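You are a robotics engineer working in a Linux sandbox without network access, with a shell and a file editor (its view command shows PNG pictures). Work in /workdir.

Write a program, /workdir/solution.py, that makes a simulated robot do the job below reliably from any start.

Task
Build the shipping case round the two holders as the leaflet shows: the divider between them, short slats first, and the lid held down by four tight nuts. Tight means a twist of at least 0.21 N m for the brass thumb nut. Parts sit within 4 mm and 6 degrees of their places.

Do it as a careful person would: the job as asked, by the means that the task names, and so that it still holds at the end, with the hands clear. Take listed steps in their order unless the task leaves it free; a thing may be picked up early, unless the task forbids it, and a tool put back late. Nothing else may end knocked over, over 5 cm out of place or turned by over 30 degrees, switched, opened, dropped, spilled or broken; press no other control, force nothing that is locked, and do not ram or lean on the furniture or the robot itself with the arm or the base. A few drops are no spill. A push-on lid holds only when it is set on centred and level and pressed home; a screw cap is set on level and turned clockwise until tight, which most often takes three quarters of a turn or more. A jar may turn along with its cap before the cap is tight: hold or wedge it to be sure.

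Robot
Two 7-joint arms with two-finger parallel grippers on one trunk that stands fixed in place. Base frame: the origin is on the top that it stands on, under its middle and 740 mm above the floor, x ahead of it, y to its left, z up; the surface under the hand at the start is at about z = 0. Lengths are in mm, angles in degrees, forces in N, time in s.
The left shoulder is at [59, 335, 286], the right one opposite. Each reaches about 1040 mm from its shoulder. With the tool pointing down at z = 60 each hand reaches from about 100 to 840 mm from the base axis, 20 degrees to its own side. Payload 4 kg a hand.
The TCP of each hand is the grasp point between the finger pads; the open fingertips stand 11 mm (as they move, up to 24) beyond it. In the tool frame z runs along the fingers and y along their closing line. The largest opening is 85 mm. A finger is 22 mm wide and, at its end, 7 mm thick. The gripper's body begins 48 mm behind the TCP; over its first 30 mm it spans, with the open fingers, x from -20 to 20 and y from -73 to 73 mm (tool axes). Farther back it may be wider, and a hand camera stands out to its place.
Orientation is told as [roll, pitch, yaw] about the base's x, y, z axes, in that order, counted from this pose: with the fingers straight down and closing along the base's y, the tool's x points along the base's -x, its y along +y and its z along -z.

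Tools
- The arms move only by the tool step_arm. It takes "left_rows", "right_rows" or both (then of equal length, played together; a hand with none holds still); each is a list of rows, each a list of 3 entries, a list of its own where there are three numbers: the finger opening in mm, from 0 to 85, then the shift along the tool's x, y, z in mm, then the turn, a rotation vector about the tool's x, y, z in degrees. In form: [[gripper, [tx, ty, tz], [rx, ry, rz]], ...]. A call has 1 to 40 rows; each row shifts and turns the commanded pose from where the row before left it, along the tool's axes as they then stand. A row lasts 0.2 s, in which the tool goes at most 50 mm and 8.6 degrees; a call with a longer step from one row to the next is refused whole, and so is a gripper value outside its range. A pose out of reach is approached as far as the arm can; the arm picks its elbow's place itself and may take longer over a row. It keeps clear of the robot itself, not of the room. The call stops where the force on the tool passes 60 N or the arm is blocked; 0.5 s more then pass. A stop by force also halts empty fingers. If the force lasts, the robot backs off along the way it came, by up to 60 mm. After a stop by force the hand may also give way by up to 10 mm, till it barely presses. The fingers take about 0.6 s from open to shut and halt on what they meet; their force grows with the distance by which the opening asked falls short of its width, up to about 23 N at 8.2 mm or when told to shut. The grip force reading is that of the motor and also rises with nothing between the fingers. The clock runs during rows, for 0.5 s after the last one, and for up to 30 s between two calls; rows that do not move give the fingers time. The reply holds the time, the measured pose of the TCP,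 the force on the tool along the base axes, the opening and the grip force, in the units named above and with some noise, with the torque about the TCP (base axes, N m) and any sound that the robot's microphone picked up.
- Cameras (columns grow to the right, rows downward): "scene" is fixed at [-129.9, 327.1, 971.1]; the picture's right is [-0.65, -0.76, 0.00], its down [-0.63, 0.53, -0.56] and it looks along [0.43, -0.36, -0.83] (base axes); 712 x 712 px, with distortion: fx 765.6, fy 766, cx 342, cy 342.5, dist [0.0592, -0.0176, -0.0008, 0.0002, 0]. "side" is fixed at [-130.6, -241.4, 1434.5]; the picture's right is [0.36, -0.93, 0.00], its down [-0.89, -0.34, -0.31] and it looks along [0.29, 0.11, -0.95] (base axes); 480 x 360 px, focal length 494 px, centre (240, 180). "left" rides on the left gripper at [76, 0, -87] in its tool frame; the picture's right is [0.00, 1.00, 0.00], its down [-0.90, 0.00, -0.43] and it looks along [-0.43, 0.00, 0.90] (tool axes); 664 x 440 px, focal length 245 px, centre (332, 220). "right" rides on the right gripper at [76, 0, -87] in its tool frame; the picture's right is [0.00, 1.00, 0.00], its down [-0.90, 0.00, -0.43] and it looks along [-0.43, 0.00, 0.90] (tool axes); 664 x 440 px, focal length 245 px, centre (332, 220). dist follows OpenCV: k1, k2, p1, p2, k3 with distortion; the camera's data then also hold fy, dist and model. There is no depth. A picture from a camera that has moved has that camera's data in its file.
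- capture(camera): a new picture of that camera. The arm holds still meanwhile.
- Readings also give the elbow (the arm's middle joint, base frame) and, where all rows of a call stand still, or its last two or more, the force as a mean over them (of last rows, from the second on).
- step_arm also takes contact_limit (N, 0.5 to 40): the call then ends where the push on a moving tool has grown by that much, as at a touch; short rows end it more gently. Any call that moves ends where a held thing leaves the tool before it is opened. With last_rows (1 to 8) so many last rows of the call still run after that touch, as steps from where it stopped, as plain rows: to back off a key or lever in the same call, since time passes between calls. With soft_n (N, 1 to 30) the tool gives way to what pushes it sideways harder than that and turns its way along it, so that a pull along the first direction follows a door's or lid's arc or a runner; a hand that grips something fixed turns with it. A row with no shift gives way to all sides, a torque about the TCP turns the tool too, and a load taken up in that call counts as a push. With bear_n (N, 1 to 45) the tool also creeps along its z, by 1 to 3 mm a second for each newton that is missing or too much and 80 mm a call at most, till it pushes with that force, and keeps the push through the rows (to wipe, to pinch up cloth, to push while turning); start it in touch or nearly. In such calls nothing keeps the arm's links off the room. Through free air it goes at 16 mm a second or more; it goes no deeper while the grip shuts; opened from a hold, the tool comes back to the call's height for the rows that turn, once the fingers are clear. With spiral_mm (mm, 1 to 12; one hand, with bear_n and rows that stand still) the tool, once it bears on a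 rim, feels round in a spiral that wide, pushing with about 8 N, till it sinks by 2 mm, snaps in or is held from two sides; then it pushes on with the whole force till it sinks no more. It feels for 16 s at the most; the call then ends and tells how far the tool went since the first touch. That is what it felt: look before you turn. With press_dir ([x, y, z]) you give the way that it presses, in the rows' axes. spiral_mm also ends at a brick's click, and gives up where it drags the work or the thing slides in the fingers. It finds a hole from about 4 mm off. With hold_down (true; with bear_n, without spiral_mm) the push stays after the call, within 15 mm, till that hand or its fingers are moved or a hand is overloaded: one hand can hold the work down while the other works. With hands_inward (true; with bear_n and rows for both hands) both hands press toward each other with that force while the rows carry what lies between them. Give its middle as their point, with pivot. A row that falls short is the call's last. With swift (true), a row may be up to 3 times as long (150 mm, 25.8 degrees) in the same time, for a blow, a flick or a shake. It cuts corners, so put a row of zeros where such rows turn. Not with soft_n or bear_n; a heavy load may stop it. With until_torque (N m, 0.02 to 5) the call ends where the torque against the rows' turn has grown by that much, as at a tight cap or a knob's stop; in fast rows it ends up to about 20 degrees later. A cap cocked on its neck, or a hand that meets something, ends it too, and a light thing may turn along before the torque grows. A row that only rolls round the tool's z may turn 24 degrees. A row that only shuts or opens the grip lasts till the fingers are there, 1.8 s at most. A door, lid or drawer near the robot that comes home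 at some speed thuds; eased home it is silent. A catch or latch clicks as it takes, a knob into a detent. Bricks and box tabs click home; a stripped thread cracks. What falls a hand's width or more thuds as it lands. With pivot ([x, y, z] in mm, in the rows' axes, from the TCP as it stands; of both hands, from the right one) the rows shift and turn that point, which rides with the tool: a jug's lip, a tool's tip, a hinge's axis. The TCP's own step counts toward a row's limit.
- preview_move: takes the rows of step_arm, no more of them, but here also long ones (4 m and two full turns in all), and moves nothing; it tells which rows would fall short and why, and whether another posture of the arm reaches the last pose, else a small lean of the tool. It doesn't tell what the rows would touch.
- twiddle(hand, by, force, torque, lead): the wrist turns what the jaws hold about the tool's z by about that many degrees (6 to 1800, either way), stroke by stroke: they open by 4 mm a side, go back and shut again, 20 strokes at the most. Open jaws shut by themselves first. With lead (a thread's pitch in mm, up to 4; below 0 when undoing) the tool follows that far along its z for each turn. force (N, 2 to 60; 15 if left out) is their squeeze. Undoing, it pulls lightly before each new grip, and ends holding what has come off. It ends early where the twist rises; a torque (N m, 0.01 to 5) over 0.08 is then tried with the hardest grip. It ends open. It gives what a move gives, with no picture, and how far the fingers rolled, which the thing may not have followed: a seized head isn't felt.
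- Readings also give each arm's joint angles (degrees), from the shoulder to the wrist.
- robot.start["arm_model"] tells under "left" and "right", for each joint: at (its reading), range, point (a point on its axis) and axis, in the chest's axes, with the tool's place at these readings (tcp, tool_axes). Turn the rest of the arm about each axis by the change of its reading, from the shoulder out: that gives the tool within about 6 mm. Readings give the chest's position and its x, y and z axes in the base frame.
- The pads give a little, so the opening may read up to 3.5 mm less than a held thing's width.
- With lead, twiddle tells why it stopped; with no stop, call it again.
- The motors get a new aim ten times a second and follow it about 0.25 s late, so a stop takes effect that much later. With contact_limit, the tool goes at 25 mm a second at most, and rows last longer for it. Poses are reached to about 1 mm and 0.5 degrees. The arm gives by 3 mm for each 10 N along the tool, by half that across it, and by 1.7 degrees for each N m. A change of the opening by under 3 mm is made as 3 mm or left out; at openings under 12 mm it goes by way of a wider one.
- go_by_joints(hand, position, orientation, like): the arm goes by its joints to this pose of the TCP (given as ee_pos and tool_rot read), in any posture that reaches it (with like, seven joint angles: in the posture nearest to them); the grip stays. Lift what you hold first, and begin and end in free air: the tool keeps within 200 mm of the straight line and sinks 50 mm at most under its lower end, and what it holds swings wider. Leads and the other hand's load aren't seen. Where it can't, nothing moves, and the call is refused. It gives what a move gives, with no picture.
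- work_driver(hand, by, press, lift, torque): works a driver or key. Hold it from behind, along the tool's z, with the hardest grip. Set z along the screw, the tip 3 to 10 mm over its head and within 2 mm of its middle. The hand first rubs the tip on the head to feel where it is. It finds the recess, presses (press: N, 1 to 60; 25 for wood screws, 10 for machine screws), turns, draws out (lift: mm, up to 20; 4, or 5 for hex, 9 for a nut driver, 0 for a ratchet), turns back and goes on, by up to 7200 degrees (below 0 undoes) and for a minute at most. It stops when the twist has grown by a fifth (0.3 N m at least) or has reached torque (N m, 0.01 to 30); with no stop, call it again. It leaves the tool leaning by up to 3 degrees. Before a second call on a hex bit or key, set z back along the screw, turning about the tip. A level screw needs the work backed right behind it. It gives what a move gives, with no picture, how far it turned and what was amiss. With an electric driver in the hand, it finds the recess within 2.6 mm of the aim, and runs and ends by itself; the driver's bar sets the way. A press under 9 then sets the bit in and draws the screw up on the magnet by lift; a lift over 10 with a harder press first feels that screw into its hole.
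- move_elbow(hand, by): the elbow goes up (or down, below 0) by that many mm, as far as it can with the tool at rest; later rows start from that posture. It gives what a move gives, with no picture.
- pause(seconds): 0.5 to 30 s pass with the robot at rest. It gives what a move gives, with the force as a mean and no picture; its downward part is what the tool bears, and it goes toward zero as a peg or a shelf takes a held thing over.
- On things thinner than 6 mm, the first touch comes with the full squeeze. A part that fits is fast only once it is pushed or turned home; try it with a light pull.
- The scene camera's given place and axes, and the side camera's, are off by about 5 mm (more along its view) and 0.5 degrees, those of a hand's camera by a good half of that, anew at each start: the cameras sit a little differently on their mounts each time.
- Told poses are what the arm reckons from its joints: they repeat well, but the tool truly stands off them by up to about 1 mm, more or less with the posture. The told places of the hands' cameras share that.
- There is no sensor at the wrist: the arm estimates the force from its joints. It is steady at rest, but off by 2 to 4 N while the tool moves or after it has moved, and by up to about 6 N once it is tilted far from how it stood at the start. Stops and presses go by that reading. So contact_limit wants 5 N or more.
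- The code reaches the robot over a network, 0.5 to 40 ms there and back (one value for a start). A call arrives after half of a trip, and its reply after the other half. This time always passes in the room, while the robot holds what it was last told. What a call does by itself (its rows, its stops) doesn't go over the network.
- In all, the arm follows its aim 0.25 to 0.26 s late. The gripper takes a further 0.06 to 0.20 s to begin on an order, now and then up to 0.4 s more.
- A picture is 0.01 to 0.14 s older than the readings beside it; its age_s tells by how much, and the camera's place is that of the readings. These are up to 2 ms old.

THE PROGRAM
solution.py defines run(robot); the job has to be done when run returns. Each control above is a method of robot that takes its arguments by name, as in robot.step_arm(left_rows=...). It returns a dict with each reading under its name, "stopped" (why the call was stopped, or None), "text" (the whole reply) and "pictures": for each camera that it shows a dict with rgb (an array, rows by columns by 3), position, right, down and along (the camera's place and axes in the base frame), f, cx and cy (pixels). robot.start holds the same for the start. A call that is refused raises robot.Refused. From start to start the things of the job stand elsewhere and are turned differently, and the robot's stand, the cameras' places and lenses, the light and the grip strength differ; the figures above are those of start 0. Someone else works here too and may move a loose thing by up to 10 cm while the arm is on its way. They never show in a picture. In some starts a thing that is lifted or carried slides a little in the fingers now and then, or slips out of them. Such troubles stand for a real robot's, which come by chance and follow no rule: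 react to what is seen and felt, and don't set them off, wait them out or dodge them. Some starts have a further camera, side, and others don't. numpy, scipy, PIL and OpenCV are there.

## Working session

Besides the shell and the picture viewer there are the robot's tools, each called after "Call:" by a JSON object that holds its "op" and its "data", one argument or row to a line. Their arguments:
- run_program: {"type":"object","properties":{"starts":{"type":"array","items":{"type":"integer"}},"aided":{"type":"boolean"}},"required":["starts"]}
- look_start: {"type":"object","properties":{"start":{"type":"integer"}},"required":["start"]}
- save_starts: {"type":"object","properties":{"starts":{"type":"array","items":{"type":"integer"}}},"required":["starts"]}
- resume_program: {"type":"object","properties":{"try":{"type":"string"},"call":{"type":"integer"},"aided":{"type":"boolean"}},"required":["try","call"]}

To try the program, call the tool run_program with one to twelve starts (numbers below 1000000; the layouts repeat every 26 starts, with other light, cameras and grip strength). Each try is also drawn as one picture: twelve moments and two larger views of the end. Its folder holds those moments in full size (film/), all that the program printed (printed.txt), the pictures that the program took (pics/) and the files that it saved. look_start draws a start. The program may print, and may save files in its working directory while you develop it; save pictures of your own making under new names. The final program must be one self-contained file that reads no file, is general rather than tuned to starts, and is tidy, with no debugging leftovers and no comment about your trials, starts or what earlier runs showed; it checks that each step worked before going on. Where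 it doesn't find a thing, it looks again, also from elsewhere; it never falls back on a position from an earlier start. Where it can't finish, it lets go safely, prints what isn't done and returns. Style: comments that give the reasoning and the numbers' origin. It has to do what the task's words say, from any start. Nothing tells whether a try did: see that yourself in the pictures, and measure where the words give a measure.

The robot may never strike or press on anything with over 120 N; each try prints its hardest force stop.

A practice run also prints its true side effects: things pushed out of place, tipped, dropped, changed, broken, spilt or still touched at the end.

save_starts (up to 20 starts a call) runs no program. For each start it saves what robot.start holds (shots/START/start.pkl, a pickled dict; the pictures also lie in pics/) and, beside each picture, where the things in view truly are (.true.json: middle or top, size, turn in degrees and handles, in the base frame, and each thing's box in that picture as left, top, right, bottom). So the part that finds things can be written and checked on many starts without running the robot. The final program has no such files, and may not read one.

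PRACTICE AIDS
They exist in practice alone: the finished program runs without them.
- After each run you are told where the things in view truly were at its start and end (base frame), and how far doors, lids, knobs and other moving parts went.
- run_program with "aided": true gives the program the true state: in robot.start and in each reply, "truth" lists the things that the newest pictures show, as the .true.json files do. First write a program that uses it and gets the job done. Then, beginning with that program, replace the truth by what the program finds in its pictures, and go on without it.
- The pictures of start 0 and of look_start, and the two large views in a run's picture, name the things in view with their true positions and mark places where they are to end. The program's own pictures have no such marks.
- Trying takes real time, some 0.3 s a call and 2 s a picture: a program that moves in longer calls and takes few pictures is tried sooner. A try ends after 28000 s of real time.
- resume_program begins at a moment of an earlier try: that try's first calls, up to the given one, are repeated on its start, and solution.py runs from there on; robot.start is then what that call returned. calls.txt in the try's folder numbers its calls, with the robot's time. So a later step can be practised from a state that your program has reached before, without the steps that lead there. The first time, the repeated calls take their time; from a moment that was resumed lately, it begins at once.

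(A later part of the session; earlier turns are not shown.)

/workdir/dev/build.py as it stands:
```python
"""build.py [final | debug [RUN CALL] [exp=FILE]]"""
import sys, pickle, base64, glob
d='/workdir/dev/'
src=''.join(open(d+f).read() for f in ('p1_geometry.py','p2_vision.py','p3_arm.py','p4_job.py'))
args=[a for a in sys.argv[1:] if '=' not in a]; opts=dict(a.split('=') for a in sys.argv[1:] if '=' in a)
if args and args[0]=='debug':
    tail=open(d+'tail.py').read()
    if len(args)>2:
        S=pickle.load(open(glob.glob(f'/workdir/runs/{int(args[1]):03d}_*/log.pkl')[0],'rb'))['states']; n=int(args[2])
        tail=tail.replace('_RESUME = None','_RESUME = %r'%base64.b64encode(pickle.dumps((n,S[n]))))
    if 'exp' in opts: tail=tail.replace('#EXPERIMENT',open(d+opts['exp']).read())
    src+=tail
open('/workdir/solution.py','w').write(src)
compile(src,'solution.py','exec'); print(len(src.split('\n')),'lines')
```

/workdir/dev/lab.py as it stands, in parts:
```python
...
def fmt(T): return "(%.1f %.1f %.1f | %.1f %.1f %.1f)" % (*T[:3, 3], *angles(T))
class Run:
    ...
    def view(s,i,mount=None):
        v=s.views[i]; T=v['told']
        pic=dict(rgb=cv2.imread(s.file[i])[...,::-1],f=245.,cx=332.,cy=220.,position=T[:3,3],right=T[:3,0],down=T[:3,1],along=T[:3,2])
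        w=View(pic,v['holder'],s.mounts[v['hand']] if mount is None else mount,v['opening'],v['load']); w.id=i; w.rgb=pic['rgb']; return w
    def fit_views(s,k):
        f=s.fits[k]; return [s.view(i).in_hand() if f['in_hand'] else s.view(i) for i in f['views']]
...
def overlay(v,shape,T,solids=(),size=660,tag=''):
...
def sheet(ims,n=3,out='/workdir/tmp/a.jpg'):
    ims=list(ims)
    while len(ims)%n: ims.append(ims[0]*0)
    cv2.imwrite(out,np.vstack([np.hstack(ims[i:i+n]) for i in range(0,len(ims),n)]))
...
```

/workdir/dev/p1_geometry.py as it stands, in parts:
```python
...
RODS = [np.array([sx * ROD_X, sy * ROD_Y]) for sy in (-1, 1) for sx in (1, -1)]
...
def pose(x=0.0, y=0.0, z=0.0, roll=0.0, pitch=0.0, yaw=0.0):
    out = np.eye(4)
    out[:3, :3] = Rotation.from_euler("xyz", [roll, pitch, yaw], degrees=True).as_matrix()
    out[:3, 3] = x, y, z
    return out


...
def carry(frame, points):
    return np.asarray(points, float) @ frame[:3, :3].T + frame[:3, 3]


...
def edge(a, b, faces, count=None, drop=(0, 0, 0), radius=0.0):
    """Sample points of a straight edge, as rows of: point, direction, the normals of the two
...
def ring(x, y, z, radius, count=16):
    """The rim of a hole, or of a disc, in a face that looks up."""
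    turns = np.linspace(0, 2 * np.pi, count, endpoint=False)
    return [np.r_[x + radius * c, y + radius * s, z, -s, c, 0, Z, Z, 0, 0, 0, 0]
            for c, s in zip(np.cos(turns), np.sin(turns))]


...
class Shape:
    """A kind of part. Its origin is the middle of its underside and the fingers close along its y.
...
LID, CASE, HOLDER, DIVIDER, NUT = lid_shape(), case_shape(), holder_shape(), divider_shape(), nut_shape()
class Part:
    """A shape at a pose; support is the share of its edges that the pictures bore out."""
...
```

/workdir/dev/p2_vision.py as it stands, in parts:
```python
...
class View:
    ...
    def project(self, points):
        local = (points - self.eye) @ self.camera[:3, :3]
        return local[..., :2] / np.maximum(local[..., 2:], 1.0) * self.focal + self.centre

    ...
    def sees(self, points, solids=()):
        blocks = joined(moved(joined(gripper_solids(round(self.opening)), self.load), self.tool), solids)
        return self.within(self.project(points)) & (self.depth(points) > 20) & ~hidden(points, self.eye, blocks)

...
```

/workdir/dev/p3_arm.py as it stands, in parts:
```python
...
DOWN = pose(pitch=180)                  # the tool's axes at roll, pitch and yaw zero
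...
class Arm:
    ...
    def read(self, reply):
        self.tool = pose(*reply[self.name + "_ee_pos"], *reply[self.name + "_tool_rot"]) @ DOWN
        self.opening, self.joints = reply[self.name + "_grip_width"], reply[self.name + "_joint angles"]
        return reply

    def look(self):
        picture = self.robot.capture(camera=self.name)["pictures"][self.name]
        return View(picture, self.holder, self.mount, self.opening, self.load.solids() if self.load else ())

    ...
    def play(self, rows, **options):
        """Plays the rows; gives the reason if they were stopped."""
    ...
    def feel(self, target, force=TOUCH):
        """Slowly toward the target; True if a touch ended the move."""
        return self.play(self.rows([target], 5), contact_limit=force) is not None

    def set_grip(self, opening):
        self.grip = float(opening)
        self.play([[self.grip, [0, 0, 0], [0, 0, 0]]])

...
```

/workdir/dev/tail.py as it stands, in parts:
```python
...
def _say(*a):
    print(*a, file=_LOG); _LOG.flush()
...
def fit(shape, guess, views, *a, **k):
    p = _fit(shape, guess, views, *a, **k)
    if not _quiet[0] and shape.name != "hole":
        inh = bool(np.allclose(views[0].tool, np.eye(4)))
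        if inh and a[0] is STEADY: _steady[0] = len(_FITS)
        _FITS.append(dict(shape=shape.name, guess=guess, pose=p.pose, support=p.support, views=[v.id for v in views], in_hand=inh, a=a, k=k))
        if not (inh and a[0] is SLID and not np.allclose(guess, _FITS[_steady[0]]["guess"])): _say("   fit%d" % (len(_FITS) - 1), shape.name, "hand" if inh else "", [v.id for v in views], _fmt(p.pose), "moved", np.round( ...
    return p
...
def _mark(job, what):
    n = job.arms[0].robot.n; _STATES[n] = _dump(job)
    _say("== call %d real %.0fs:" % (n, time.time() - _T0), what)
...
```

```bash
cd /workdir && cat runs/014_start0/log.txt | grep -v "^left\|^chest" | cut -c1-600
```

```text
#449 t571.3 r2.0 step_arm right {'right_rows': 4} [467.7, -215.1, 216.0] [-0.1, 0.0, -0.3] F [-1.7, -1.6, 1.4] M [0.22, -0.3, 0.0] w 33.3 q [-28, 60, -98, 97, 59, 93, 108]  
   fit0 nut  [450] (468.7 -214.5 189.8 | -0.0 0.0 0.0) moved [0.2, -0.4, -0.0, -0.0, 0.0, 0.0] s0.73
#451 t572.1 r1.0 step_arm right {'right_rows': 1, 'contact_limit': 8} [468.9, -213.9, 215.5] [-0.3, 0.2, -0.4] F [-0.8, -1.8, 1.5] M [0.24, -0.25, 0.01] w 33.3 q [-28, 60, -97, 96, 59, 93, 108]  
#452 t573.2 r8.4 step_arm right {'right_rows': 1} [468.8, -213.9, 215.5] [-0.3, 0.2, -0.5] F [-0.9, -1.7, 1.6] M [0.23, -0.24, 0.01] w 27.5 q [-28, 60, -97, 96, 59, 93, 108]  
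#453 t578.0 r56.1 step_arm right {'right_rows': 14, 'until_torque': 0.2} [468.9, -213.5, 213.3] [0.0, 0.2, 29.8] F [-0.9, -1.2, 0.0] M [0.29, 0.02, -0.06] w 27.2 q [65, 55, 99, 100, -54, 92, -112]  
#454 t579.4 r13.1 step_arm right {'right_rows': 1} [468.5, -214.4, 216.1] [0.0, 0.2, 29.9] F [0.2, -2.1, 0.6] M [0.26, 0.06, -0.03] w 33.9 q [65, 55, 99, 100, -54, 92, -112]  
#455 t584.2 r6.4 step_arm right {'right_rows': 14} [468.8, -214.2, 215.9] [0.1, 0.1, 0.0] F [-3.1, -1.5, 2.5] M [0.27, -0.45, -0.01] w 33.9 q [-29, 57, -95, 97, 57, 90, 111]  
   fit1 nut  [456] (468.4 -214.4 188.9 | -0.0 0.0 0.0) moved [-0.2, 0.0, -0.9, -0.0, 0.0, -0.0] s0.67
#457 t584.9 r1.0 step_arm right {'right_rows': 1, 'contact_limit': 8} [468.6, -214.0, 215.7] [-0.1, 0.1, -0.3] F [-2.9, -1.6, 2.3] M [0.29, -0.4, -0.01] w 33.9 q [-29, 57, -94, 96, 57, 90, 110]  
#458 t586.0 r7.5 step_arm right {'right_rows': 1} [468.3, -214.0, 215.0] [0.0, 0.1, -0.2] F [-2.4, -1.4, 2.5] M [0.36, -0.3, 0.01] w 28.2 q [-29, 57, -95, 97, 57, 90, 110]  
#459 t590.8 r45.8 step_arm right {'right_rows': 14, 'until_torque': 0.2} [467.9, -214.4, 213.6] [-0.1, 0.3, 29.8] F [-2.0, -1.6, 1.4] M [0.27, 0.04, 0.04] w 28.2 q [65, 54, 97, 100, -53, 90, -113]  
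#460 t592.2 r3.8 step_arm right {'right_rows': 1} [468.3, -214.6, 213.9] [-0.1, 0.3, 29.8] F [0.2, -1.5, 2.6] M [0.14, 0.02, 0.05] w 33.9 q [65, 54, 97, 100, -53, 90, -113]  
#461 t597.0 r5.8 step_arm right {'right_rows': 14} [468.4, -214.3, 214.1] [0.0, 0.1, -0.1] F [1.6, -0.1, 3.5] M [-0.02, 0.11, -0.13] w 33.9 q [-29, 54, -90, 97, 54, 86, 113]  
   fit2 nut  [462] (467.6 -214.4 188.2 | -0.0 0.1 0.0) moved [-0.8, 0.0, -0.7, 0.0, 0.0, 0.0] s0.73
== call 462 real 158s: end
```

```bash
cd /workdir && cat > dev/e2.py <<'E'
def experiment(job):
    arm=job.arms[0]; R=arm.robot; arm.load=None
    nut=Part(NUT,pose(468.3,-214.3,188.0))
    def see():
        nut.pose=fit(NUT,nut.pose,[arm.look()],(2,2,3,.3,.3,1),reaches=(7,4,2.5,1.5,1.5)).pose
    arm.grip=34.
    def roll(deg,lead=0,step=23.9,**k):
        n=int(np.ceil(abs(deg)/step))
        return arm.play([[arm.grip,[0,0,lead*deg/360/n],[0,0,deg/n]]]*n,**k)
    for k in range(7):
        arm.set_grip(0)
        a=arm.tool
        if roll(336,lead=1.25,until_torque=0.15): break
        arm.set_grip(34)
        roll(-336)
        see()
        arm.feel(pose(468.3,-214.3,nut.pose[2,3]+26.5,yaw=0)@DOWN)
    _mark(job,'seated')
    for k in range(10):
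        roll(6,step=3)
    arm.set_grip(34)
    see()
E
python3 dev/build.py debug 14 462 exp=e2.py
```

```text
1186 lines
```

Call:
{"op": "resume_program", "data": {
  "try": "runs/014_start0",
  "call": 462
}}

```text
start 0: the program ran to its end; ended at 627 s after 20 calls; force stops 0; side effects: none; picture: runs/015_start0/film.png
truly, at the start (base frame, mm): case floor middle [405.0, -110.0, 99.0], turned -90.0 degrees; short slat middle [205.0, -292.0, 14.0], turned -1.0 degrees; short slat middle [253.0, -347.0, 14.0], turned -5.0 degrees; long slat middle [268.0, 67.0, 14.0], turned 3.0 degrees; long slat middle [286.0, 114.0, 14.0], turned 4.0 degrees; short slat middle [203.0, -402.0, 14.0], turned 2.0 degrees; short slat middle [236.0, -457.0, 14.0], turned 0.0 degrees; long slat middle [287.0, 173.0, 14.0], turned 3.0 degrees; long slat middle [267.0, 223.0, 14.0], turned -5.0 degrees; short slat middle [251.0, -497.0, 14.0], turned -3.0 degrees; short slat middle [219.0, -556.0, 14.0], turned 4.0 degrees; long slat middle [286.0, 276.0, 14.0], turned 3.0 degrees; long slat middle [319.0, 362.0, 14.0], turned 21.0 degrees; waxed holder middle [407.0, -343.0, 79.0], turned -84.0 degrees; waxed holder middle [484.0, -476.0, 79.0], turned -85.0 degrees; card divider middle [467.0, 181.0, 76.0], turned -104.0 degrees
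truly, at the end (base frame, mm): case floor middle [406.0, -112.0, 99.0], turned -90.0 degrees; short slat middle [407.0, -213.0, 26.0], turned 0.0 degrees; short slat middle [407.0, -8.0, 26.0], turned 0.0 degrees; long slat middle [344.0, -111.0, 161.0], turned 90.0 degrees; long slat middle [469.0, -110.0, 161.0], turned 90.0 degrees; short slat middle [406.0, -9.0, 80.0], turned 179.0 degrees; short slat middle [407.0, -7.0, 134.0], turned 0.0 degrees; long slat middle [343.0, -111.0, 107.0], turned 90.0 degrees; long slat middle [468.0, -112.0, 107.0], turned 90.0 degrees; short slat middle [407.0, -215.0, 134.0], turned 0.0 degrees; short slat middle [407.0, -214.0, 80.0], turned 0.0 degrees; long slat middle [345.0, -111.0, 53.0], turned 90.0 degrees; long slat middle [469.0, -110.0, 53.0], turned 90.0 degrees; case lid middle [407.0, -113.0, 190.0], turned -90.0 degrees; brass thumb nut middle [527.0, 218.0, 8.0], turned -78.0 degrees; brass thumb nut middle [573.0, 264.0, 8.0], turned -87.0 degrees
end: real 310 s, robot 627 s, 482 calls, 4 steps left
```

```bash
cd /workdir && cat runs/015_start0/log.txt | grep -v "^left\|^chest" | cut -c1-400
```

```text
#463 t598.0 r6.7 step_arm right {'right_rows': 1} [468.3, -214.1, 214.3] [-0.2, 0.2, -0.1] F [0.4, -0.1, 3.5] M [0.03, 0.11, -0.02] w 26.9 q [-29, 54, -90, 97, 54, 86, 114]  
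#464 t604.8 r56.6 step_arm right {'right_rows': 15, 'until_torque': 0.15} [468.3, -214.1, 212.5] [-0.1, 0.1, 23.6] F [-2.5, -2.9, 3.9] M [0.5, -0.21, 0.02] w 25.9 q [65, 54, 97, 100, -53, 90, -119]  
#465 t605.7 r2.3 step_arm right {'right_rows': 1} [468.3, -214.1, 212.5] [-0.1, 0.1, 23.6] F [-1.1, -2.4, 3.9] M [0.35, -0.19, -0.04] w 34.6 q [65, 54, 97, 100, -53, 90, -119]  
#466 t610.9 r3.6 step_arm right {'right_rows': 15} [468.7, -214.5, 212.5] [-0.4, 0.0, 0.0] F [0.2, -1.9, 1.0] M [0.23, -0.07, -0.09] w 34.6 q [-28, 60, -97, 97, 60, 93, 108]  
   fit0 nut  [467] (468.1 -214.7 186.7 | 0.0 0.0 0.0) moved [-0.2, -0.4, -1.3, 0.0, 0.0, -0.0] s0.75
#468 t611.6 r0.6 step_arm right {'right_rows': 1, 'contact_limit': 8} [467.9, -213.8, 213.4] [-0.1, 0.2, -0.3] F [-0.5, -1.2, 1.8] M [0.2, -0.19, -0.07] w 34.6 q [-28, 60, -98, 97, 59, 93, 108]  
#469 t612.9 r4.0 step_arm right {'right_rows': 1} [468.0, -214.3, 213.2] [-0.1, 0.3, -0.3] F [-0.1, -2.0, 1.6] M [0.12, -0.15, -0.09] w 28.2 q [-28, 60, -98, 97, 59, 93, 108]  
#470 t616.7 r26.6 step_arm right {'right_rows': 15, 'until_torque': 0.15} [468.0, -214.5, 211.9] [-0.3, 0.0, -172.4] F [0.7, -1.1, 3.1] M [0.04, 0.02, 0.02] w 28.2 q [37, 22, 30, 100, -13, 61, 5] stopped in row 8 (right hand): the torque grew by the amount asked; the commanded pose is now the measured one 
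== call 470 real 236s: seated
#471 t617.6 r7.3 step_arm right {'right_rows': 2} [468.0, -214.6, 211.8] [-0.3, 0.0, -178.3] F [0.2, -1.0, 2.2] M [0.16, -0.04, -0.01] w 28.2 q [38, 22, 31, 100, -13, 61, -1]  
#472 t618.5 r7.4 step_arm right {'right_rows': 2} [468.0, -214.6, 211.8] [-0.3, 0.0, 175.7] F [0.0, 0.1, 2.0] M [-0.07, 0.02, 0.04] w 28.2 q [39, 23, 32, 100, -14, 62, -6]  
#473 t619.5 r7.3 step_arm right {'right_rows': 2} [468.0, -214.6, 211.8] [-0.3, 0.0, 169.7] F [0.9, -0.9, 2.8] M [0.07, 0.11, -0.03] w 28.2 q [40, 23, 34, 100, -14, 62, -12]  
#474 t620.4 r7.2 step_arm right {'right_rows': 2} [467.9, -214.6, 211.8] [-0.3, 0.0, 163.5] F [0.3, -0.6, 2.4] M [0.08, -0.11, 0.04] w 28.2 q [40, 23, 35, 100, -15, 62, -17]  
#475 t621.3 r7.2 step_arm right {'right_rows': 2} [467.9, -214.7, 211.8] [-0.3, 0.0, 157.7] F [-0.4, -0.5, 2.7] M [0.08, -0.15, -0.09] w 28.2 q [41, 23, 36, 100, -16, 62, -22]  
#476 t622.2 r7.3 step_arm right {'right_rows': 2} [467.9, -214.7, 211.7] [-0.3, 0.0, 151.8] F [-0.4, -0.1, 4.6] M [0.05, -0.17, -0.02] w 28.2 q [42, 23, 38, 100, -16, 62, -28]  
#477 t623.2 r7.2 step_arm right {'right_rows': 2} [467.9, -214.7, 211.7] [-0.3, 0.0, 145.9] F [0.6, -0.6, 3.5] M [0.09, 0.01, -0.09] w 28.2 q [43, 24, 39, 100, -17, 62, -33]  
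#478 t624.1 r7.2 step_arm right {'right_rows': 2} [467.9, -214.7, 211.7] [-0.3, 0.0, 139.9] F [-0.3, -1.9, 3.1] M [0.26, -0.1, -0.02] w 28.2 q [44, 24, 40, 100, -17, 62, -38]  
#479 t625.0 r6.8 step_arm right {'right_rows': 2} [467.8, -214.7, 211.7] [-0.3, 0.0, 133.6] F [-1.3, -2.2, 3.3] M [0.3, -0.22, -0.07] w 28.2 q [45, 24, 42, 100, -18, 62, -44]  
#480 t625.9 r5.1 step_arm right {'right_rows': 2} [467.9, -214.8, 211.6] [-0.3, -0.4, 127.6] F [-1.3, -1.5, 3.1] M [0.37, -0.26, -0.05] w 28.2 q [47, 25, 45, 100, -20, 63, -48]  
#481 t627.4 r3.4 step_arm right {'right_rows': 1} [467.9, -214.8, 211.7] [0.0, -0.3, 127.6] F [-1.1, -1.7, 2.4] M [0.39, -0.29, -0.07] w 33.9 q [47, 25, 45, 100, -20, 63, -48]  
   fit1 nut  [482] (467.8 -214.3 185.2 | -0.0 0.0 -0.0) moved [-0.3, 0.4, -1.5, -0.0, -0.0, -0.0] s0.88
== call 482 real 310s: end
```

```bash
cd /workdir && cat > dev/e2.py <<'E'
def experiment(job):
    arm=job.arms[0]; R=arm.robot; arm.load=None
    nut=Part(NUT,pose(468.3,-214.3,185.2))
    def see():
        nut.pose=fit(NUT,nut.pose,[arm.look()],(2,2,3,.3,.3,1),reaches=(7,4,2.5,1.5,1.5)).pose
    arm.grip=34.
    def roll(deg,lead=0,step=23.9,**k):
        n=int(np.ceil(abs(deg)/step))
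        return arm.play([[arm.grip,[0,0,lead*deg/360/n],[0,0,deg/n]]]*n,**k)
    roll(-232)
    for k in range(2):
        see()
        arm.feel(pose(468.1,-214.4,nut.pose[2,3]+26.5,yaw=0)@DOWN)
        arm.set_grip(0)
        if roll(336,lead=1.25,until_torque=0.25): break
        arm.set_grip(34)
        roll(-336)
    see()
    arm.feel(pose(468.1,-214.4,nut.pose[2,3]+26.5,yaw=0)@DOWN)
    _mark(job,'near')
    arm.set_grip(0)
    roll(320,lead=1.25,step=8,until_torque=0.25)
    _mark(job,'seated')
    for k in range(12):
        roll(6,step=6)
    for k in range(4): _say(R.pause(seconds=0.5)['right_moment'])
    arm.set_grip(34)
    for k in range(4): _say(R.pause(seconds=0.5)['right_moment'])
    see()
E
python3 dev/build.py debug 15 482 exp=e2.py
```

```text
1193 lines
```

Call:
{"op": "resume_program", "data": {
  "try": "runs/015_start0",
  "call": 482
}}

```text
start 0: the program ran to its end; ended at 686 s after 39 calls; force stops 0; side effects: none; picture: runs/016_start0/film.png
truly, at the start (base frame, mm): case floor middle [405.0, -110.0, 99.0], turned -90.0 degrees; short slat middle [205.0, -292.0, 14.0], turned -1.0 degrees; short slat middle [253.0, -347.0, 14.0], turned -5.0 degrees; long slat middle [268.0, 67.0, 14.0], turned 3.0 degrees; long slat middle [286.0, 114.0, 14.0], turned 4.0 degrees; short slat middle [203.0, -402.0, 14.0], turned 2.0 degrees; short slat middle [236.0, -457.0, 14.0], turned 0.0 degrees; long slat middle [287.0, 173.0, 14.0], turned 3.0 degrees; long slat middle [267.0, 223.0, 14.0], turned -5.0 degrees; short slat middle [251.0, -497.0, 14.0], turned -3.0 degrees; short slat middle [219.0, -556.0, 14.0], turned 4.0 degrees; long slat middle [286.0, 276.0, 14.0], turned 3.0 degrees; long slat middle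 [319.0, 362.0, 14.0], turned 21.0 degrees; waxed holder middle [407.0, -343.0, 79.0], turned -84.0 degrees; waxed holder middle [484.0, -476.0, 79.0], turned -85.0 degrees; card divider middle [467.0, 181.0, 76.0], turned -104.0 degrees
truly, at the end (base frame, mm): case floor middle [406.0, -111.0, 99.0], turned -90.0 degrees; short slat middle [407.0, -213.0, 25.0], turned 0.0 degrees; short slat middle [407.0, -8.0, 26.0], turned 0.0 degrees; long slat middle [344.0, -111.0, 160.0], turned 90.0 degrees; long slat middle [469.0, -110.0, 160.0], turned 90.0 degrees; short slat middle [406.0, -9.0, 80.0], turned 179.0 degrees; short slat middle [407.0, -7.0, 133.0], turned 0.0 degrees; long slat middle [344.0, -111.0, 106.0], turned 90.0 degrees; long slat middle [468.0, -112.0, 106.0], turned 90.0 degrees; short slat middle [407.0, -215.0, 133.0], turned 0.0 degrees; short slat middle [407.0, -214.0, 79.0], turned 0.0 degrees; long slat middle [345.0, -111.0, 52.0], turned 90.0 degrees; long slat middle [469.0, -110.0, 52.0], turned 90.0 degrees; case lid middle [407.0, -112.0, 190.0], turned -90.0 degrees; brass thumb nut middle [527.0, 218.0, 8.0], turned -78.0 degrees; brass thumb nut middle [573.0, 264.0, 8.0], turned -87.0 degrees
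end: real 513 s, robot 686 s, 521 calls, 4 steps left
```

```bash
cd /workdir && cat runs/016_start0/log.txt | grep -v "^left\|^chest\|pause" | cut -c1-300
```

```text
#483 t631.1 r4.8 step_arm right {'right_rows': 10} [468.2, -214.9, 211.7] [0.1, 0.1, -0.2] F [0.0, -2.5, 2.3] M [0.34, -0.08, 0.07] w 33.9 q [-29, 57, -94, 97, 57, 89, 111]  
   fit0 nut  [484] (468.3 -214.9 185.9 | -0.0 0.0 0.0) moved [-0.0, -0.6, 0.7, -0.0, 0.0, 0.0] s0.85
#485 t631.9 r0.7 step_arm right {'right_rows': 1, 'contact_limit': 8} [467.9, -213.1, 212.8] [0.0, 0.1, -0.3] F [0.6, -2.3, 2.1] M [0.33, 0.02, 0.03] w 33.9 q [-29, 57, -93, 97, 56, 89, 111]  
#486 t632.8 r5.0 step_arm right {'right_rows': 1} [468.8, -214.3, 213.1] [-0.1, 0.0, -0.4] F [1.6, -4.9, 2.1] M [0.29, 0.04, 0.02] w 28.2 q [-29, 57, -93, 97, 56, 89, 111]  
#487 t637.7 r43.8 step_arm right {'right_rows': 15, 'until_torque': 0.25} [468.4, -214.0, 211.2] [0.2, -0.1, 23.5] F [1.1, -2.9, 2.7] M [0.35, -0.03, -0.09] w 27.5 q [65, 53, 96, 101, -53, 89, -119]  
#488 t638.7 r3.2 step_arm right {'right_rows': 1} [468.4, -214.0, 211.2] [0.2, -0.1, 23.6] F [0.1, -1.9, 2.8] M [0.3, -0.09, -0.07] w 33.9 q [65, 53, 96, 101, -53, 89, -119]  
#489 t643.7 r4.9 step_arm right {'right_rows': 15} [468.0, -213.9, 211.8] [0.4, 0.0, -0.1] F [0.6, -2.0, 2.0] M [0.22, 0.06, -0.03] w 33.9 q [-30, 52, -88, 97, 52, 83, 115]  
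   fit1 nut  [490] (467.9 -214.5 185.6 | -0.0 0.0 0.0) moved [-0.4, 0.3, -0.3, -0.0, 0.0, 0.0] s0.71
#491 t644.5 r1.0 step_arm right {'right_rows': 1, 'contact_limit': 8} [468.3, -213.7, 211.7] [-0.3, -0.1, 0.0] F [0.6, -1.3, 2.5] M [0.21, 0.11, -0.12] w 33.9 q [-29, 52, -87, 97, 52, 84, 115]  
#492 t645.4 r4.9 step_arm right {'right_rows': 1} [468.4, -214.0, 211.9] [-0.3, -0.1, 0.0] F [1.0, -2.1, 2.9] M [0.21, 0.1, -0.11] w 25.9 q [-29, 52, -87, 97, 52, 84, 115]  
#493 t652.9 r67.3 step_arm right {'right_rows': 15, 'until_torque': 0.25} [468.5, -214.0, 210.5] [-0.1, 0.1, 23.9] F [-0.6, -1.4, 2.5] M [0.24, -0.3, 0.06] w 25.9 q [65, 51, 93, 100, -51, 86, -121]  
#494 t654.4 r3.2 step_arm right {'right_rows': 1} [468.2, -214.2, 210.3] [-0.1, 0.1, 23.9] F [-0.1, -1.6, 2.3] M [0.13, -0.13, 0.04] w 34.6 q [65, 51, 93, 100, -51, 86, -121]  
#495 t659.4 r4.3 step_arm right {'right_rows': 15} [468.4, -214.9, 210.1] [-0.1, -0.1, -0.2] F [-0.3, -2.7, 2.7] M [0.26, -0.19, 0.03] w 34.6 q [-29, 52, -88, 97, 53, 84, 115]  
   fit2 nut  [496] (466.8 -214.7 184.8 | 0.0 0.0 -0.0) moved [-1.1, -0.2, -0.8, 0.0, -0.0, -0.0] s0.67
#497 t660.2 r1.0 step_arm right {'right_rows': 1, 'contact_limit': 8} [467.6, -214.0, 211.2] [-0.1, -0.1, -0.1] F [0.8, -3.9, 3.6] M [0.45, 0.0, -0.01] w 34.6 q [-29, 52, -88, 97, 52, 84, 115]  
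== call 497 real 358s: near
#498 t661.1 r6.0 step_arm right {'right_rows': 1} [467.6, -214.1, 211.4] [-0.2, -0.1, 0.4] F [0.4, -4.2, 4.8] M [0.43, -0.08, 0.05] w 28.2 q [-29, 52, -88, 97, 52, 84, 115]  
#499 t668.1 r65.2 step_arm right {'right_rows': 40, 'until_torque': 0.25} [467.8, -213.5, 211.1] [0.2, -0.1, 111.5] F [-0.7, -2.7, 3.7] M [0.4, -0.16, -0.23] w 25.9 q [-2, 24, -25, 98, 11, 61, -95] stopped in row 33 (right hand): the torque grew by the amount asked; the commanded pose is now the mea
== call 499 real 429s: seated
#500 t668.8 r4.8 step_arm right {'right_rows': 1} [468.0, -213.5, 211.0] [0.2, 0.0, 106.6] F [-0.3, -2.7, 3.7] M [0.34, -0.19, 0.24] w 25.9 q [-1, 23, -24, 98, 10, 61, -99]  
#501 t669.6 r5.0 step_arm right {'right_rows': 1} [468.0, -213.5, 211.0] [0.1, -0.1, 100.8] F [1.1, -1.4, 2.6] M [0.18, 0.07, 0.35] w 25.9 q [0, 23, -22, 98, 10, 61, -104]  
#502 t670.3 r5.1 step_arm right {'right_rows': 1} [468.1, -213.2, 211.0] [0.1, -0.1, 94.7] F [-0.2, -2.0, 3.4] M [0.27, -0.17, 0.29] w 26.9 q [1, 23, -20, 98, 9, 61, -110]  
#503 t671.0 r4.3 step_arm right {'right_rows': 1} [468.2, -213.0, 210.9] [0.1, -0.1, 88.4] F [-0.1, -1.4, 1.9] M [0.21, -0.21, 0.18] w 27.5 q [2, 23, -19, 98, 8, 60, -115]  
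#504 t671.8 r4.6 step_arm right {'right_rows': 1} [468.2, -213.6, 210.9] [0.2, 0.2, 82.5] F [0.0, -2.3, 1.3] M [0.29, -0.14, 0.12] w 28.2 q [4, 23, -17, 98, 8, 61, -121]  
#505 t672.5 r4.3 step_arm right {'right_rows': 1} [468.3, -213.6, 210.8] [0.2, 0.2, 76.4] F [1.0, -0.9, 2.2] M [0.13, -0.04, 0.12] w 28.2 q [4, 22, -16, 98, 7, 61, -126]  
#506 t673.2 r4.7 step_arm right {'right_rows': 1} [468.3, -213.6, 210.8] [0.1, 0.2, 70.3] F [-0.3, -0.8, 2.7] M [0.01, -0.21, 0.04] w 27.5 q [6, 22, -14, 98, 6, 60, -132]  
#507 t673.9 r4.6 step_arm right {'right_rows': 1} [468.3, -213.8, 210.8] [0.1, 0.2, 64.0] F [-0.6, -3.1, 4.7] M [0.49, -0.09, -0.09] w 27.2 q [7, 22, -12, 98, 5, 60, -137]  
#508 t674.6 r3.8 step_arm right {'right_rows': 1} [468.4, -213.8, 210.8] [0.1, 0.2, 58.2] F [0.3, -2.9, 4.2] M [0.4, -0.04, -0.15] w 26.2 q [8, 22, -11, 98, 5, 60, -142]  
#509 t675.4 r4.7 step_arm right {'right_rows': 1} [469.0, -213.3, 210.8] [0.1, 0.2, 52.9] F [1.0, -1.5, 3.1] M [0.35, -0.23, 0.3] w 25.9 q [7, 22, -12, 98, 5, 60, -148]  
#510 t676.1 r3.9 step_arm right {'right_rows': 1} [467.9, -214.2, 210.8] [0.0, 0.0, 46.7] F [0.7, -1.3, 2.7] M [0.26, -0.09, 0.19] w 27.2 q [8, 22, -10, 99, 4, 60, -153]  
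#511 t676.8 r3.4 step_arm right {'right_rows': 1} [468.1, -214.0, 210.8] [0.0, 0.1, 40.6] F [0.3, -2.8, 3.3] M [0.3, -0.04, 0.24] w 27.5 q [9, 22, -9, 99, 4, 60, -159]  
[0.37, -0.02, 0.0]
[0.4, -0.04, 0.19]
[0.34, -0.05, 0.24]
[0.36, -0.06, 0.19]
#516 t682.3 r4.1 step_arm right {'right_rows': 1} [468.0, -214.0, 210.7] [0.1, 0.0, 39.8] F [-0.3, -1.9, 2.9] M [0.3, -0.05, -0.04] w 33.6 q [9, 22, -8, 99, 4, 60, -159]  
[0.29, -0.05, -0.04]
[0.3, -0.05, -0.04]
[0.31, -0.05, -0.04]
[0.29, -0.05, -0.04]
   fit3 nut  [521] (467.9 -214.5 182.8 | 0.0 0.0 0.0) moved [1.1, 0.2, -2.0, -0.0, 0.0, 0.0] s0.73
== call 521 real 513s: end
```

```bash
cd /workdir
grep -c heard runs/016_start0/log.txt; python3 - <<'E'
exec(open('dev/lab.py').read().split("if __name__")[0])
R=Run(10)
ims=[];ims2=[]
C=pose(405.3,-109.5,-1.0)
for i in (415,417,403):
    if i not in R.views: continue
    v=R.view(i)
    lin=(v.image/255)**2.2
    c=np.clip((lin[...,0]-lin[...,2])*2+0.15,0,1)*255
    for x,y in RODS:
        P=carry(C,[(x,y,191)])
        if not v.sees(P)[0]: continue
        p=v.project(P)[0]; z=330/50
        M=np.array([[z,0,165-z*p[0]],[0,z,165-z*p[1]]])
        ims.append(cv2.warpAffine(np.ascontiguousarray(v.rgb[...,::-1]),M,(330,330),flags=cv2.INTER_CUBIC))
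        ims2.append(cv2.cvtColor(cv2.warpAffine(c.astype(np.uint8),M,(330,330),flags=cv2.INTER_CUBIC),cv2.COLOR_GRAY2BGR))
sheet(ims[:6]+ims2[:6],6)
E
```

```text
0
```

View /workdir/tmp/a.jpg

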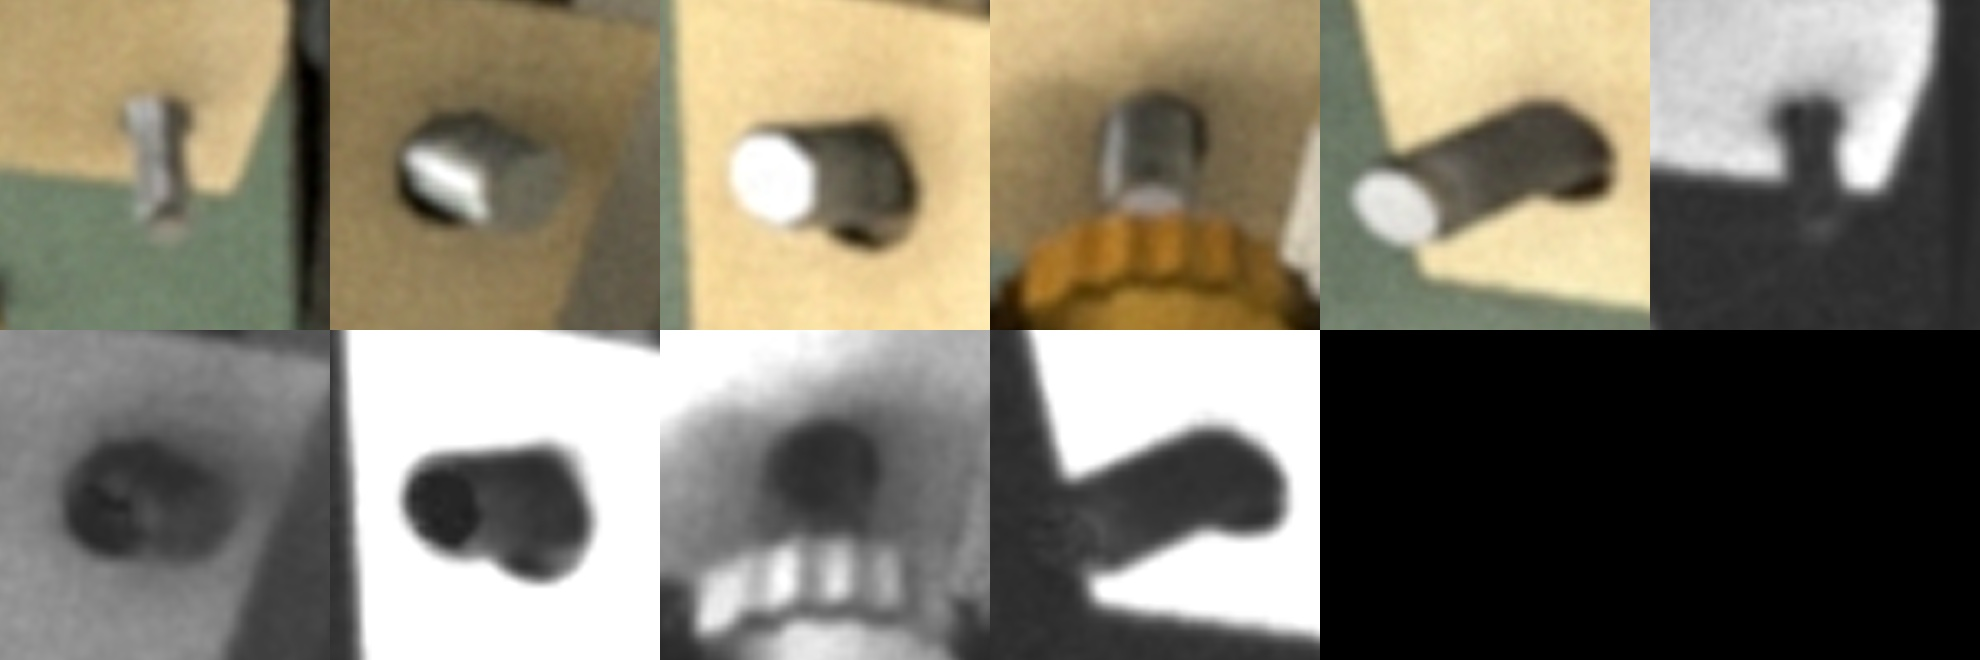

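```bash
cd /workdir && cat > tmp/tips.py <<'E'
exec(open('dev/lab.py').read().split("if __name__")[0])
def tips(r,z0,rf=4.0,top=199.):
    fl=[];rg=[]
    for x,y in RODS:
        for side in (-1,1): fl+=edge((x,y,z0),(x,y,198.5),(Z,Z),6,radius=side*rf)
        rg+=ring(x,y,top,r,12)
    return Shape('tips',[fl,rg])
R=Run(10); R9=Run(9); R12=Run(12)
C=pose(405.3,-109.5,-1.0)
ids=[i for i in R.views if R.view(i).sees(carry(C,[(x,y,199) for x,y in RODS])).sum()>0]
print(ids)
for r in (3.0,3.3,3.6,4.0):
  for z0 in (186,):
    S=tips(r,z0)
    for sub in ([415],[417],[415,417],[415,417,420]):
        p=fit(S,C,[R.view(i) for i in sub],reaches=(4,2.5,1.5,1.5)); print(r,z0,sub,fmt(p.pose),'%.2f'%p.support,carry(p.pose,[(62,-103,199)])[0])
S=tips(3.3,186); vs=[R.view(i) for i in (415,417)]; p=fit(S,C,vs)
ims=[]
for v in vs:
    for k,(x,y) in enumerate(RODS):
        if v.sees(carry(C,[(x,y,191)]))[0]:
            s=Shape('t',[S.edges[np.linalg.norm(S.edges[:,:2]-(x,y),axis=1)<6][:,:16]]); ims.append(overlay(v,s,p.pose,size=400))
sheet(ims,5)
E
python3 tmp/tips.py
```

```text
[389, 391, 400, 402, 404, 415, 417, 420, 422]
3.0 186 [415] (405.1 -110.0 -0.2 | 0.1 -0.0 0.1) 0.83 [ 467.09 -213.17  198.7 ]
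3.0 186 [417] (398.3 -107.0 -0.5 | -0.1 0.0 3.4) 0.90 [ 466.4  -205.77  198.59]
3.0 186 [415, 417] (404.8 -110.1 -0.2 | 0.0 -0.0 -0.0) 0.82 [ 466.74 -213.27  198.75]
3.0 186 [415, 417, 420] (404.7 -110.2 -0.2 | 0.0 0.0 -0.0) 0.86 [ 466.73 -213.28  198.79]
3.3 186 [415] (405.1 -110.2 -0.6 | 0.0 -0.0 0.1) 0.79 [ 467.08 -213.17  198.43]
3.3 186 [417] (399.6 -107.3 -0.5 | -0.1 0.0 2.9) 0.83 [ 466.82 -206.76  198.57]
3.3 186 [415, 417] (404.9 -110.1 -0.5 | 0.0 -0.0 -0.0) 0.81 [ 466.79 -213.2   198.53]
3.3 186 [415, 417, 420] (404.7 -110.2 -0.4 | 0.0 0.0 -0.0) 0.76 [ 466.77 -213.21  198.57]
3.6 186 [415] (405.1 -110.3 -0.9 | -0.0 -0.0 0.1) 0.71 [ 467.19 -213.11  198.2 ]
3.6 186 [417] (406.7 -110.5 -0.0 | -0.1 0.1 -0.5) 0.77 [ 468.   -213.53  199.18]
3.6 186 [415, 417] (405.0 -110.4 -0.8 | -0.1 -0.0 -0.0) 0.73 [ 466.91 -213.13  198.29]
3.6 186 [415, 417, 420] (404.9 -110.4 -0.8 | -0.1 0.0 -0.0) 0.71 [ 466.89 -213.14  198.31]
4.0 186 [415] (405.2 -110.8 -1.4 | -0.2 -0.0 0.1) 0.74 [ 467.22 -213.05  197.99]
4.0 186 [417] (407.0 -110.5 -0.3 | -0.1 0.0 -0.7) 0.79 [ 468.04 -213.82  198.87]
4.0 186 [415, 417] (405.1 -110.7 -1.4 | -0.2 -0.0 -0.0) 0.71 [ 466.97 -213.11  197.97]
4.0 186 [415, 417, 420] (405.1 -110.8 -1.4 | -0.2 -0.0 -0.0) 0.72 [ 466.91 -213.12  198.01]
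```

View /workdir/tmp/a.jpg

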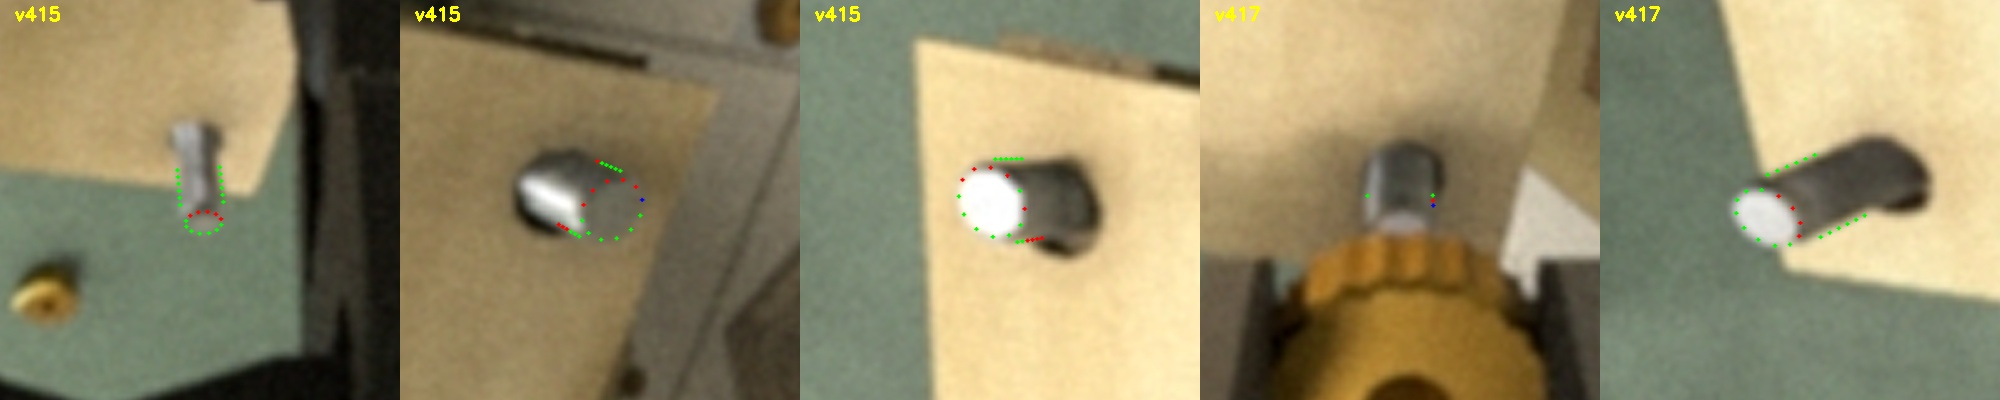

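```bash
cd /workdir && cat > tmp/tips2.py <<'E'
exec(open('dev/lab.py').read().split("if __name__")[0])
fl=[];rg=[];low=[]
for x,y in RODS:
    for side in (-1,1):
        fl+=edge((x,y,185),(x,y,199),(Z,Z),6,radius=side*4)
        low+=edge((x,y,30),(x,y,183),(Z,Z),28,radius=side*4)
    rg+=ring(x,y,199,3,12)
floor=CASE.edges[CASE.edges[:,16]==0][:,:16]
S=Shape('c2',[floor,low+fl+rg])
for n in (9,10):
  R=Run(n)
  for k,f in enumerate(R.fits):
    if f['shape']=='case':
        p=fit(S,f['guess'],R.fit_views(k),*f['a'],**f['k'])
        print(k,R.views[f['views'][0]]['hand'][0],len(f['views']),fmt(f['pose']),'%.2f'%f['support'],'  ',fmt(p.pose),'%.2f'%p.support)
E
python3 tmp/tips2.py
```

```text
6 l 1 (404.9 -109.8 -1.5 | -0.1 0.0 0.0) 0.78    (404.9 -109.8 -0.9 | -0.1 0.0 0.0) 0.76
9 l 2 (404.8 -109.8 -1.7 | -0.1 0.0 0.1) 0.79    (404.8 -109.8 -1.0 | -0.0 -0.0 0.0) 0.77
21 r 1 (405.0 -109.9 -1.3 | -0.1 -0.1 0.1) 0.80    (405.0 -109.9 -1.1 | -0.1 -0.0 0.1) 0.79
24 r 2 (404.9 -110.1 -0.8 | -0.1 -0.0 0.1) 0.74    (404.9 -110.1 -0.4 | -0.1 -0.0 0.1) 0.72
36 r 1 (404.8 -110.0 -0.9 | 0.1 -0.0 0.2) 0.74    (404.8 -110.0 -0.8 | 0.0 -0.1 0.2) 0.73
39 r 2 (404.8 -109.9 -0.9 | -0.1 0.0 0.1) 0.77    (404.8 -109.9 -0.5 | -0.1 0.0 0.1) 0.75
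51 r 1 (405.1 -109.4 -0.9 | -0.1 0.1 0.1) 0.73    (405.2 -109.5 -0.1 | -0.1 0.0 0.1) 0.76
54 r 2 (405.1 -109.5 -0.7 | -0.0 0.1 0.1) 0.80    (405.2 -109.5 -0.1 | -0.1 0.0 0.1) 0.78
64 r 1 (405.3 -109.9 -1.0 | 0.1 0.1 0.0) 0.72    (405.4 -109.9 -0.1 | 0.1 0.1 0.0) 0.74
67 r 2 (405.3 -109.9 -1.0 | 0.1 0.1 0.1) 0.73    (405.4 -109.8 -0.1 | 0.1 0.1 0.0) 0.72
77 l 1 (404.9 -109.7 -1.1 | 0.1 0.2 -0.1) 0.62    (404.6 -109.5 -0.5 | 0.0 0.2 0.0) 0.63
80 l 2 (404.9 -109.9 -1.2 | -0.1 0.2 -0.1) 0.65    (404.6 -110.0 -0.3 | -0.1 0.2 -0.0) 0.69
90 l 1 (405.2 -109.9 -1.3 | -0.0 0.0 0.1) 0.70    (405.2 -109.8 -0.9 | 0.0 -0.0 0.0) 0.68
93 l 2 (405.3 -109.6 -1.3 | -0.0 -0.0 0.1) 0.69    (405.4 -109.7 -0.3 | -0.0 -0.1 0.1) 0.72
103 r 1 (405.7 -109.6 -1.3 | 0.1 -0.2 -0.0) 0.76    (405.5 -110.6 -0.4 | -0.1 -0.2 0.0) 0.75
106 r 2 (405.8 -109.3 -1.3 | 0.2 -0.2 -0.1) 0.75    (405.6 -110.5 -0.5 | -0.1 -0.2 -0.0) 0.76
116 r 1 (405.1 -109.4 -1.3 | 0.2 -0.0 0.0) 0.69    (404.8 -110.0 -0.4 | 0.0 0.0 0.0) 0.76
119 r 2 (404.8 -109.5 -1.3 | 0.1 0.0 0.0) 0.75    (404.8 -109.8 -0.3 | 0.1 0.0 0.0) 0.76
129 l 1 (405.4 -109.4 -1.3 | 0.1 0.0 -0.0) 0.62    (405.2 -109.0 -1.3 | 0.2 -0.0 0.1) 0.63
132 l 2 (405.4 -109.2 -1.3 | 0.1 -0.1 0.1) 0.68    (405.3 -109.7 -0.5 | -0.0 -0.0 0.0) 0.67
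142 l 1 (405.5 -109.1 -1.3 | 0.1 -0.0 -0.0) 0.63    (405.3 -109.3 -0.3 | 0.1 0.0 0.0) 0.69
145 l 2 (405.5 -108.8 -1.3 | 0.2 -0.0 -0.0) 0.63    (405.3 -109.3 -0.1 | 0.0 0.0 0.1) 0.69
155 r 1 (405.4 -109.7 -1.3 | 0.1 -0.0 0.0) 0.70    (405.1 -109.9 -0.3 | -0.0 0.0 0.1) 0.73
158 r 2 (405.6 -109.8 -1.3 | 0.1 -0.1 0.1) 0.72    (405.5 -110.0 -0.2 | -0.1 -0.1 0.1) 0.69
168 r 1 (405.6 -109.8 -1.3 | 0.1 0.0 -0.0) 0.72    (405.3 -109.7 -0.2 | 0.1 0.1 -0.0) 0.73
171 r 2 (405.0 -109.7 -1.3 | 0.1 0.2 0.0) 0.64    (405.4 -109.6 -0.1 | 0.1 0.0 0.0) 0.70
181 l 1 (404.8 -108.9 -1.3 | 0.1 0.2 0.0) 0.57    (404.8 -109.5 -0.4 | 0.0 0.1 0.0) 0.62
184 l 2 (404.9 -109.1 -1.3 | 0.1 0.2 -0.0) 0.64    (404.7 -109.6 -0.2 | -0.0 0.2 -0.0) 0.69
194 l 1 (404.8 -109.0 -1.3 | 0.1 0.2 -0.0) 0.58    (404.7 -108.9 -0.8 | 0.2 0.2 0.0) 0.67
197 l 2 (404.9 -108.9 -1.3 | 0.1 0.1 -0.0) 0.61    (405.2 -109.5 0.1 | -0.0 0.0 0.0) 0.72
207 l 2 (404.8 -109.1 -1.3 | 0.1 0.1 0.0) 0.69    (405.3 -109.7 -0.5 | -0.1 -0.0 0.0) 0.75
210 l 3 (404.9 -109.1 -1.3 | 0.1 0.1 0.0) 0.69    (405.2 -109.7 -0.5 | -0.1 0.0 0.0) 0.75
6 r 1 (405.7 -109.8 -1.3 | 0.1 0.1 -0.3) 0.78    (404.5 -108.9 -0.8 | 0.4 0.2 0.1) 0.80
9 r 2 (407.2 -109.8 -1.3 | 0.1 0.1 -0.7) 0.61    (404.6 -110.0 -0.1 | 0.1 0.1 -0.0) 0.86
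```

```bash
cd /workdir && python3 - <<'E'
import cv2,numpy as np,glob
fs=[f for k in (0,1,2,3,4,5,6,7,8,9) for f in glob.glob(f'shots/{k}/pics/*side.png')][:2]+[glob.glob(f'shots/{k}/pics/*scene.png')[0] for k in (1,2,3,4)]
print(fs)
ims=[cv2.resize(cv2.imread(f),(640,480) if 'side' in f else (640,640)) for f in fs]
ims=[np.vstack([i,np.zeros((640-i.shape[0],640,3),np.uint8)]) for i in ims]
cv2.imwrite('tmp/a.jpg',np.vstack([np.hstack(ims[:3]),np.hstack(ims[3:6])]))
E
```

```text
['shots/0/pics/000_side.png', 'shots/1/pics/000_side.png', 'shots/1/pics/000_scene.png', 'shots/2/pics/000_scene.png', 'shots/3/pics/000_scene.png', 'shots/4/pics/000_scene.png']
```

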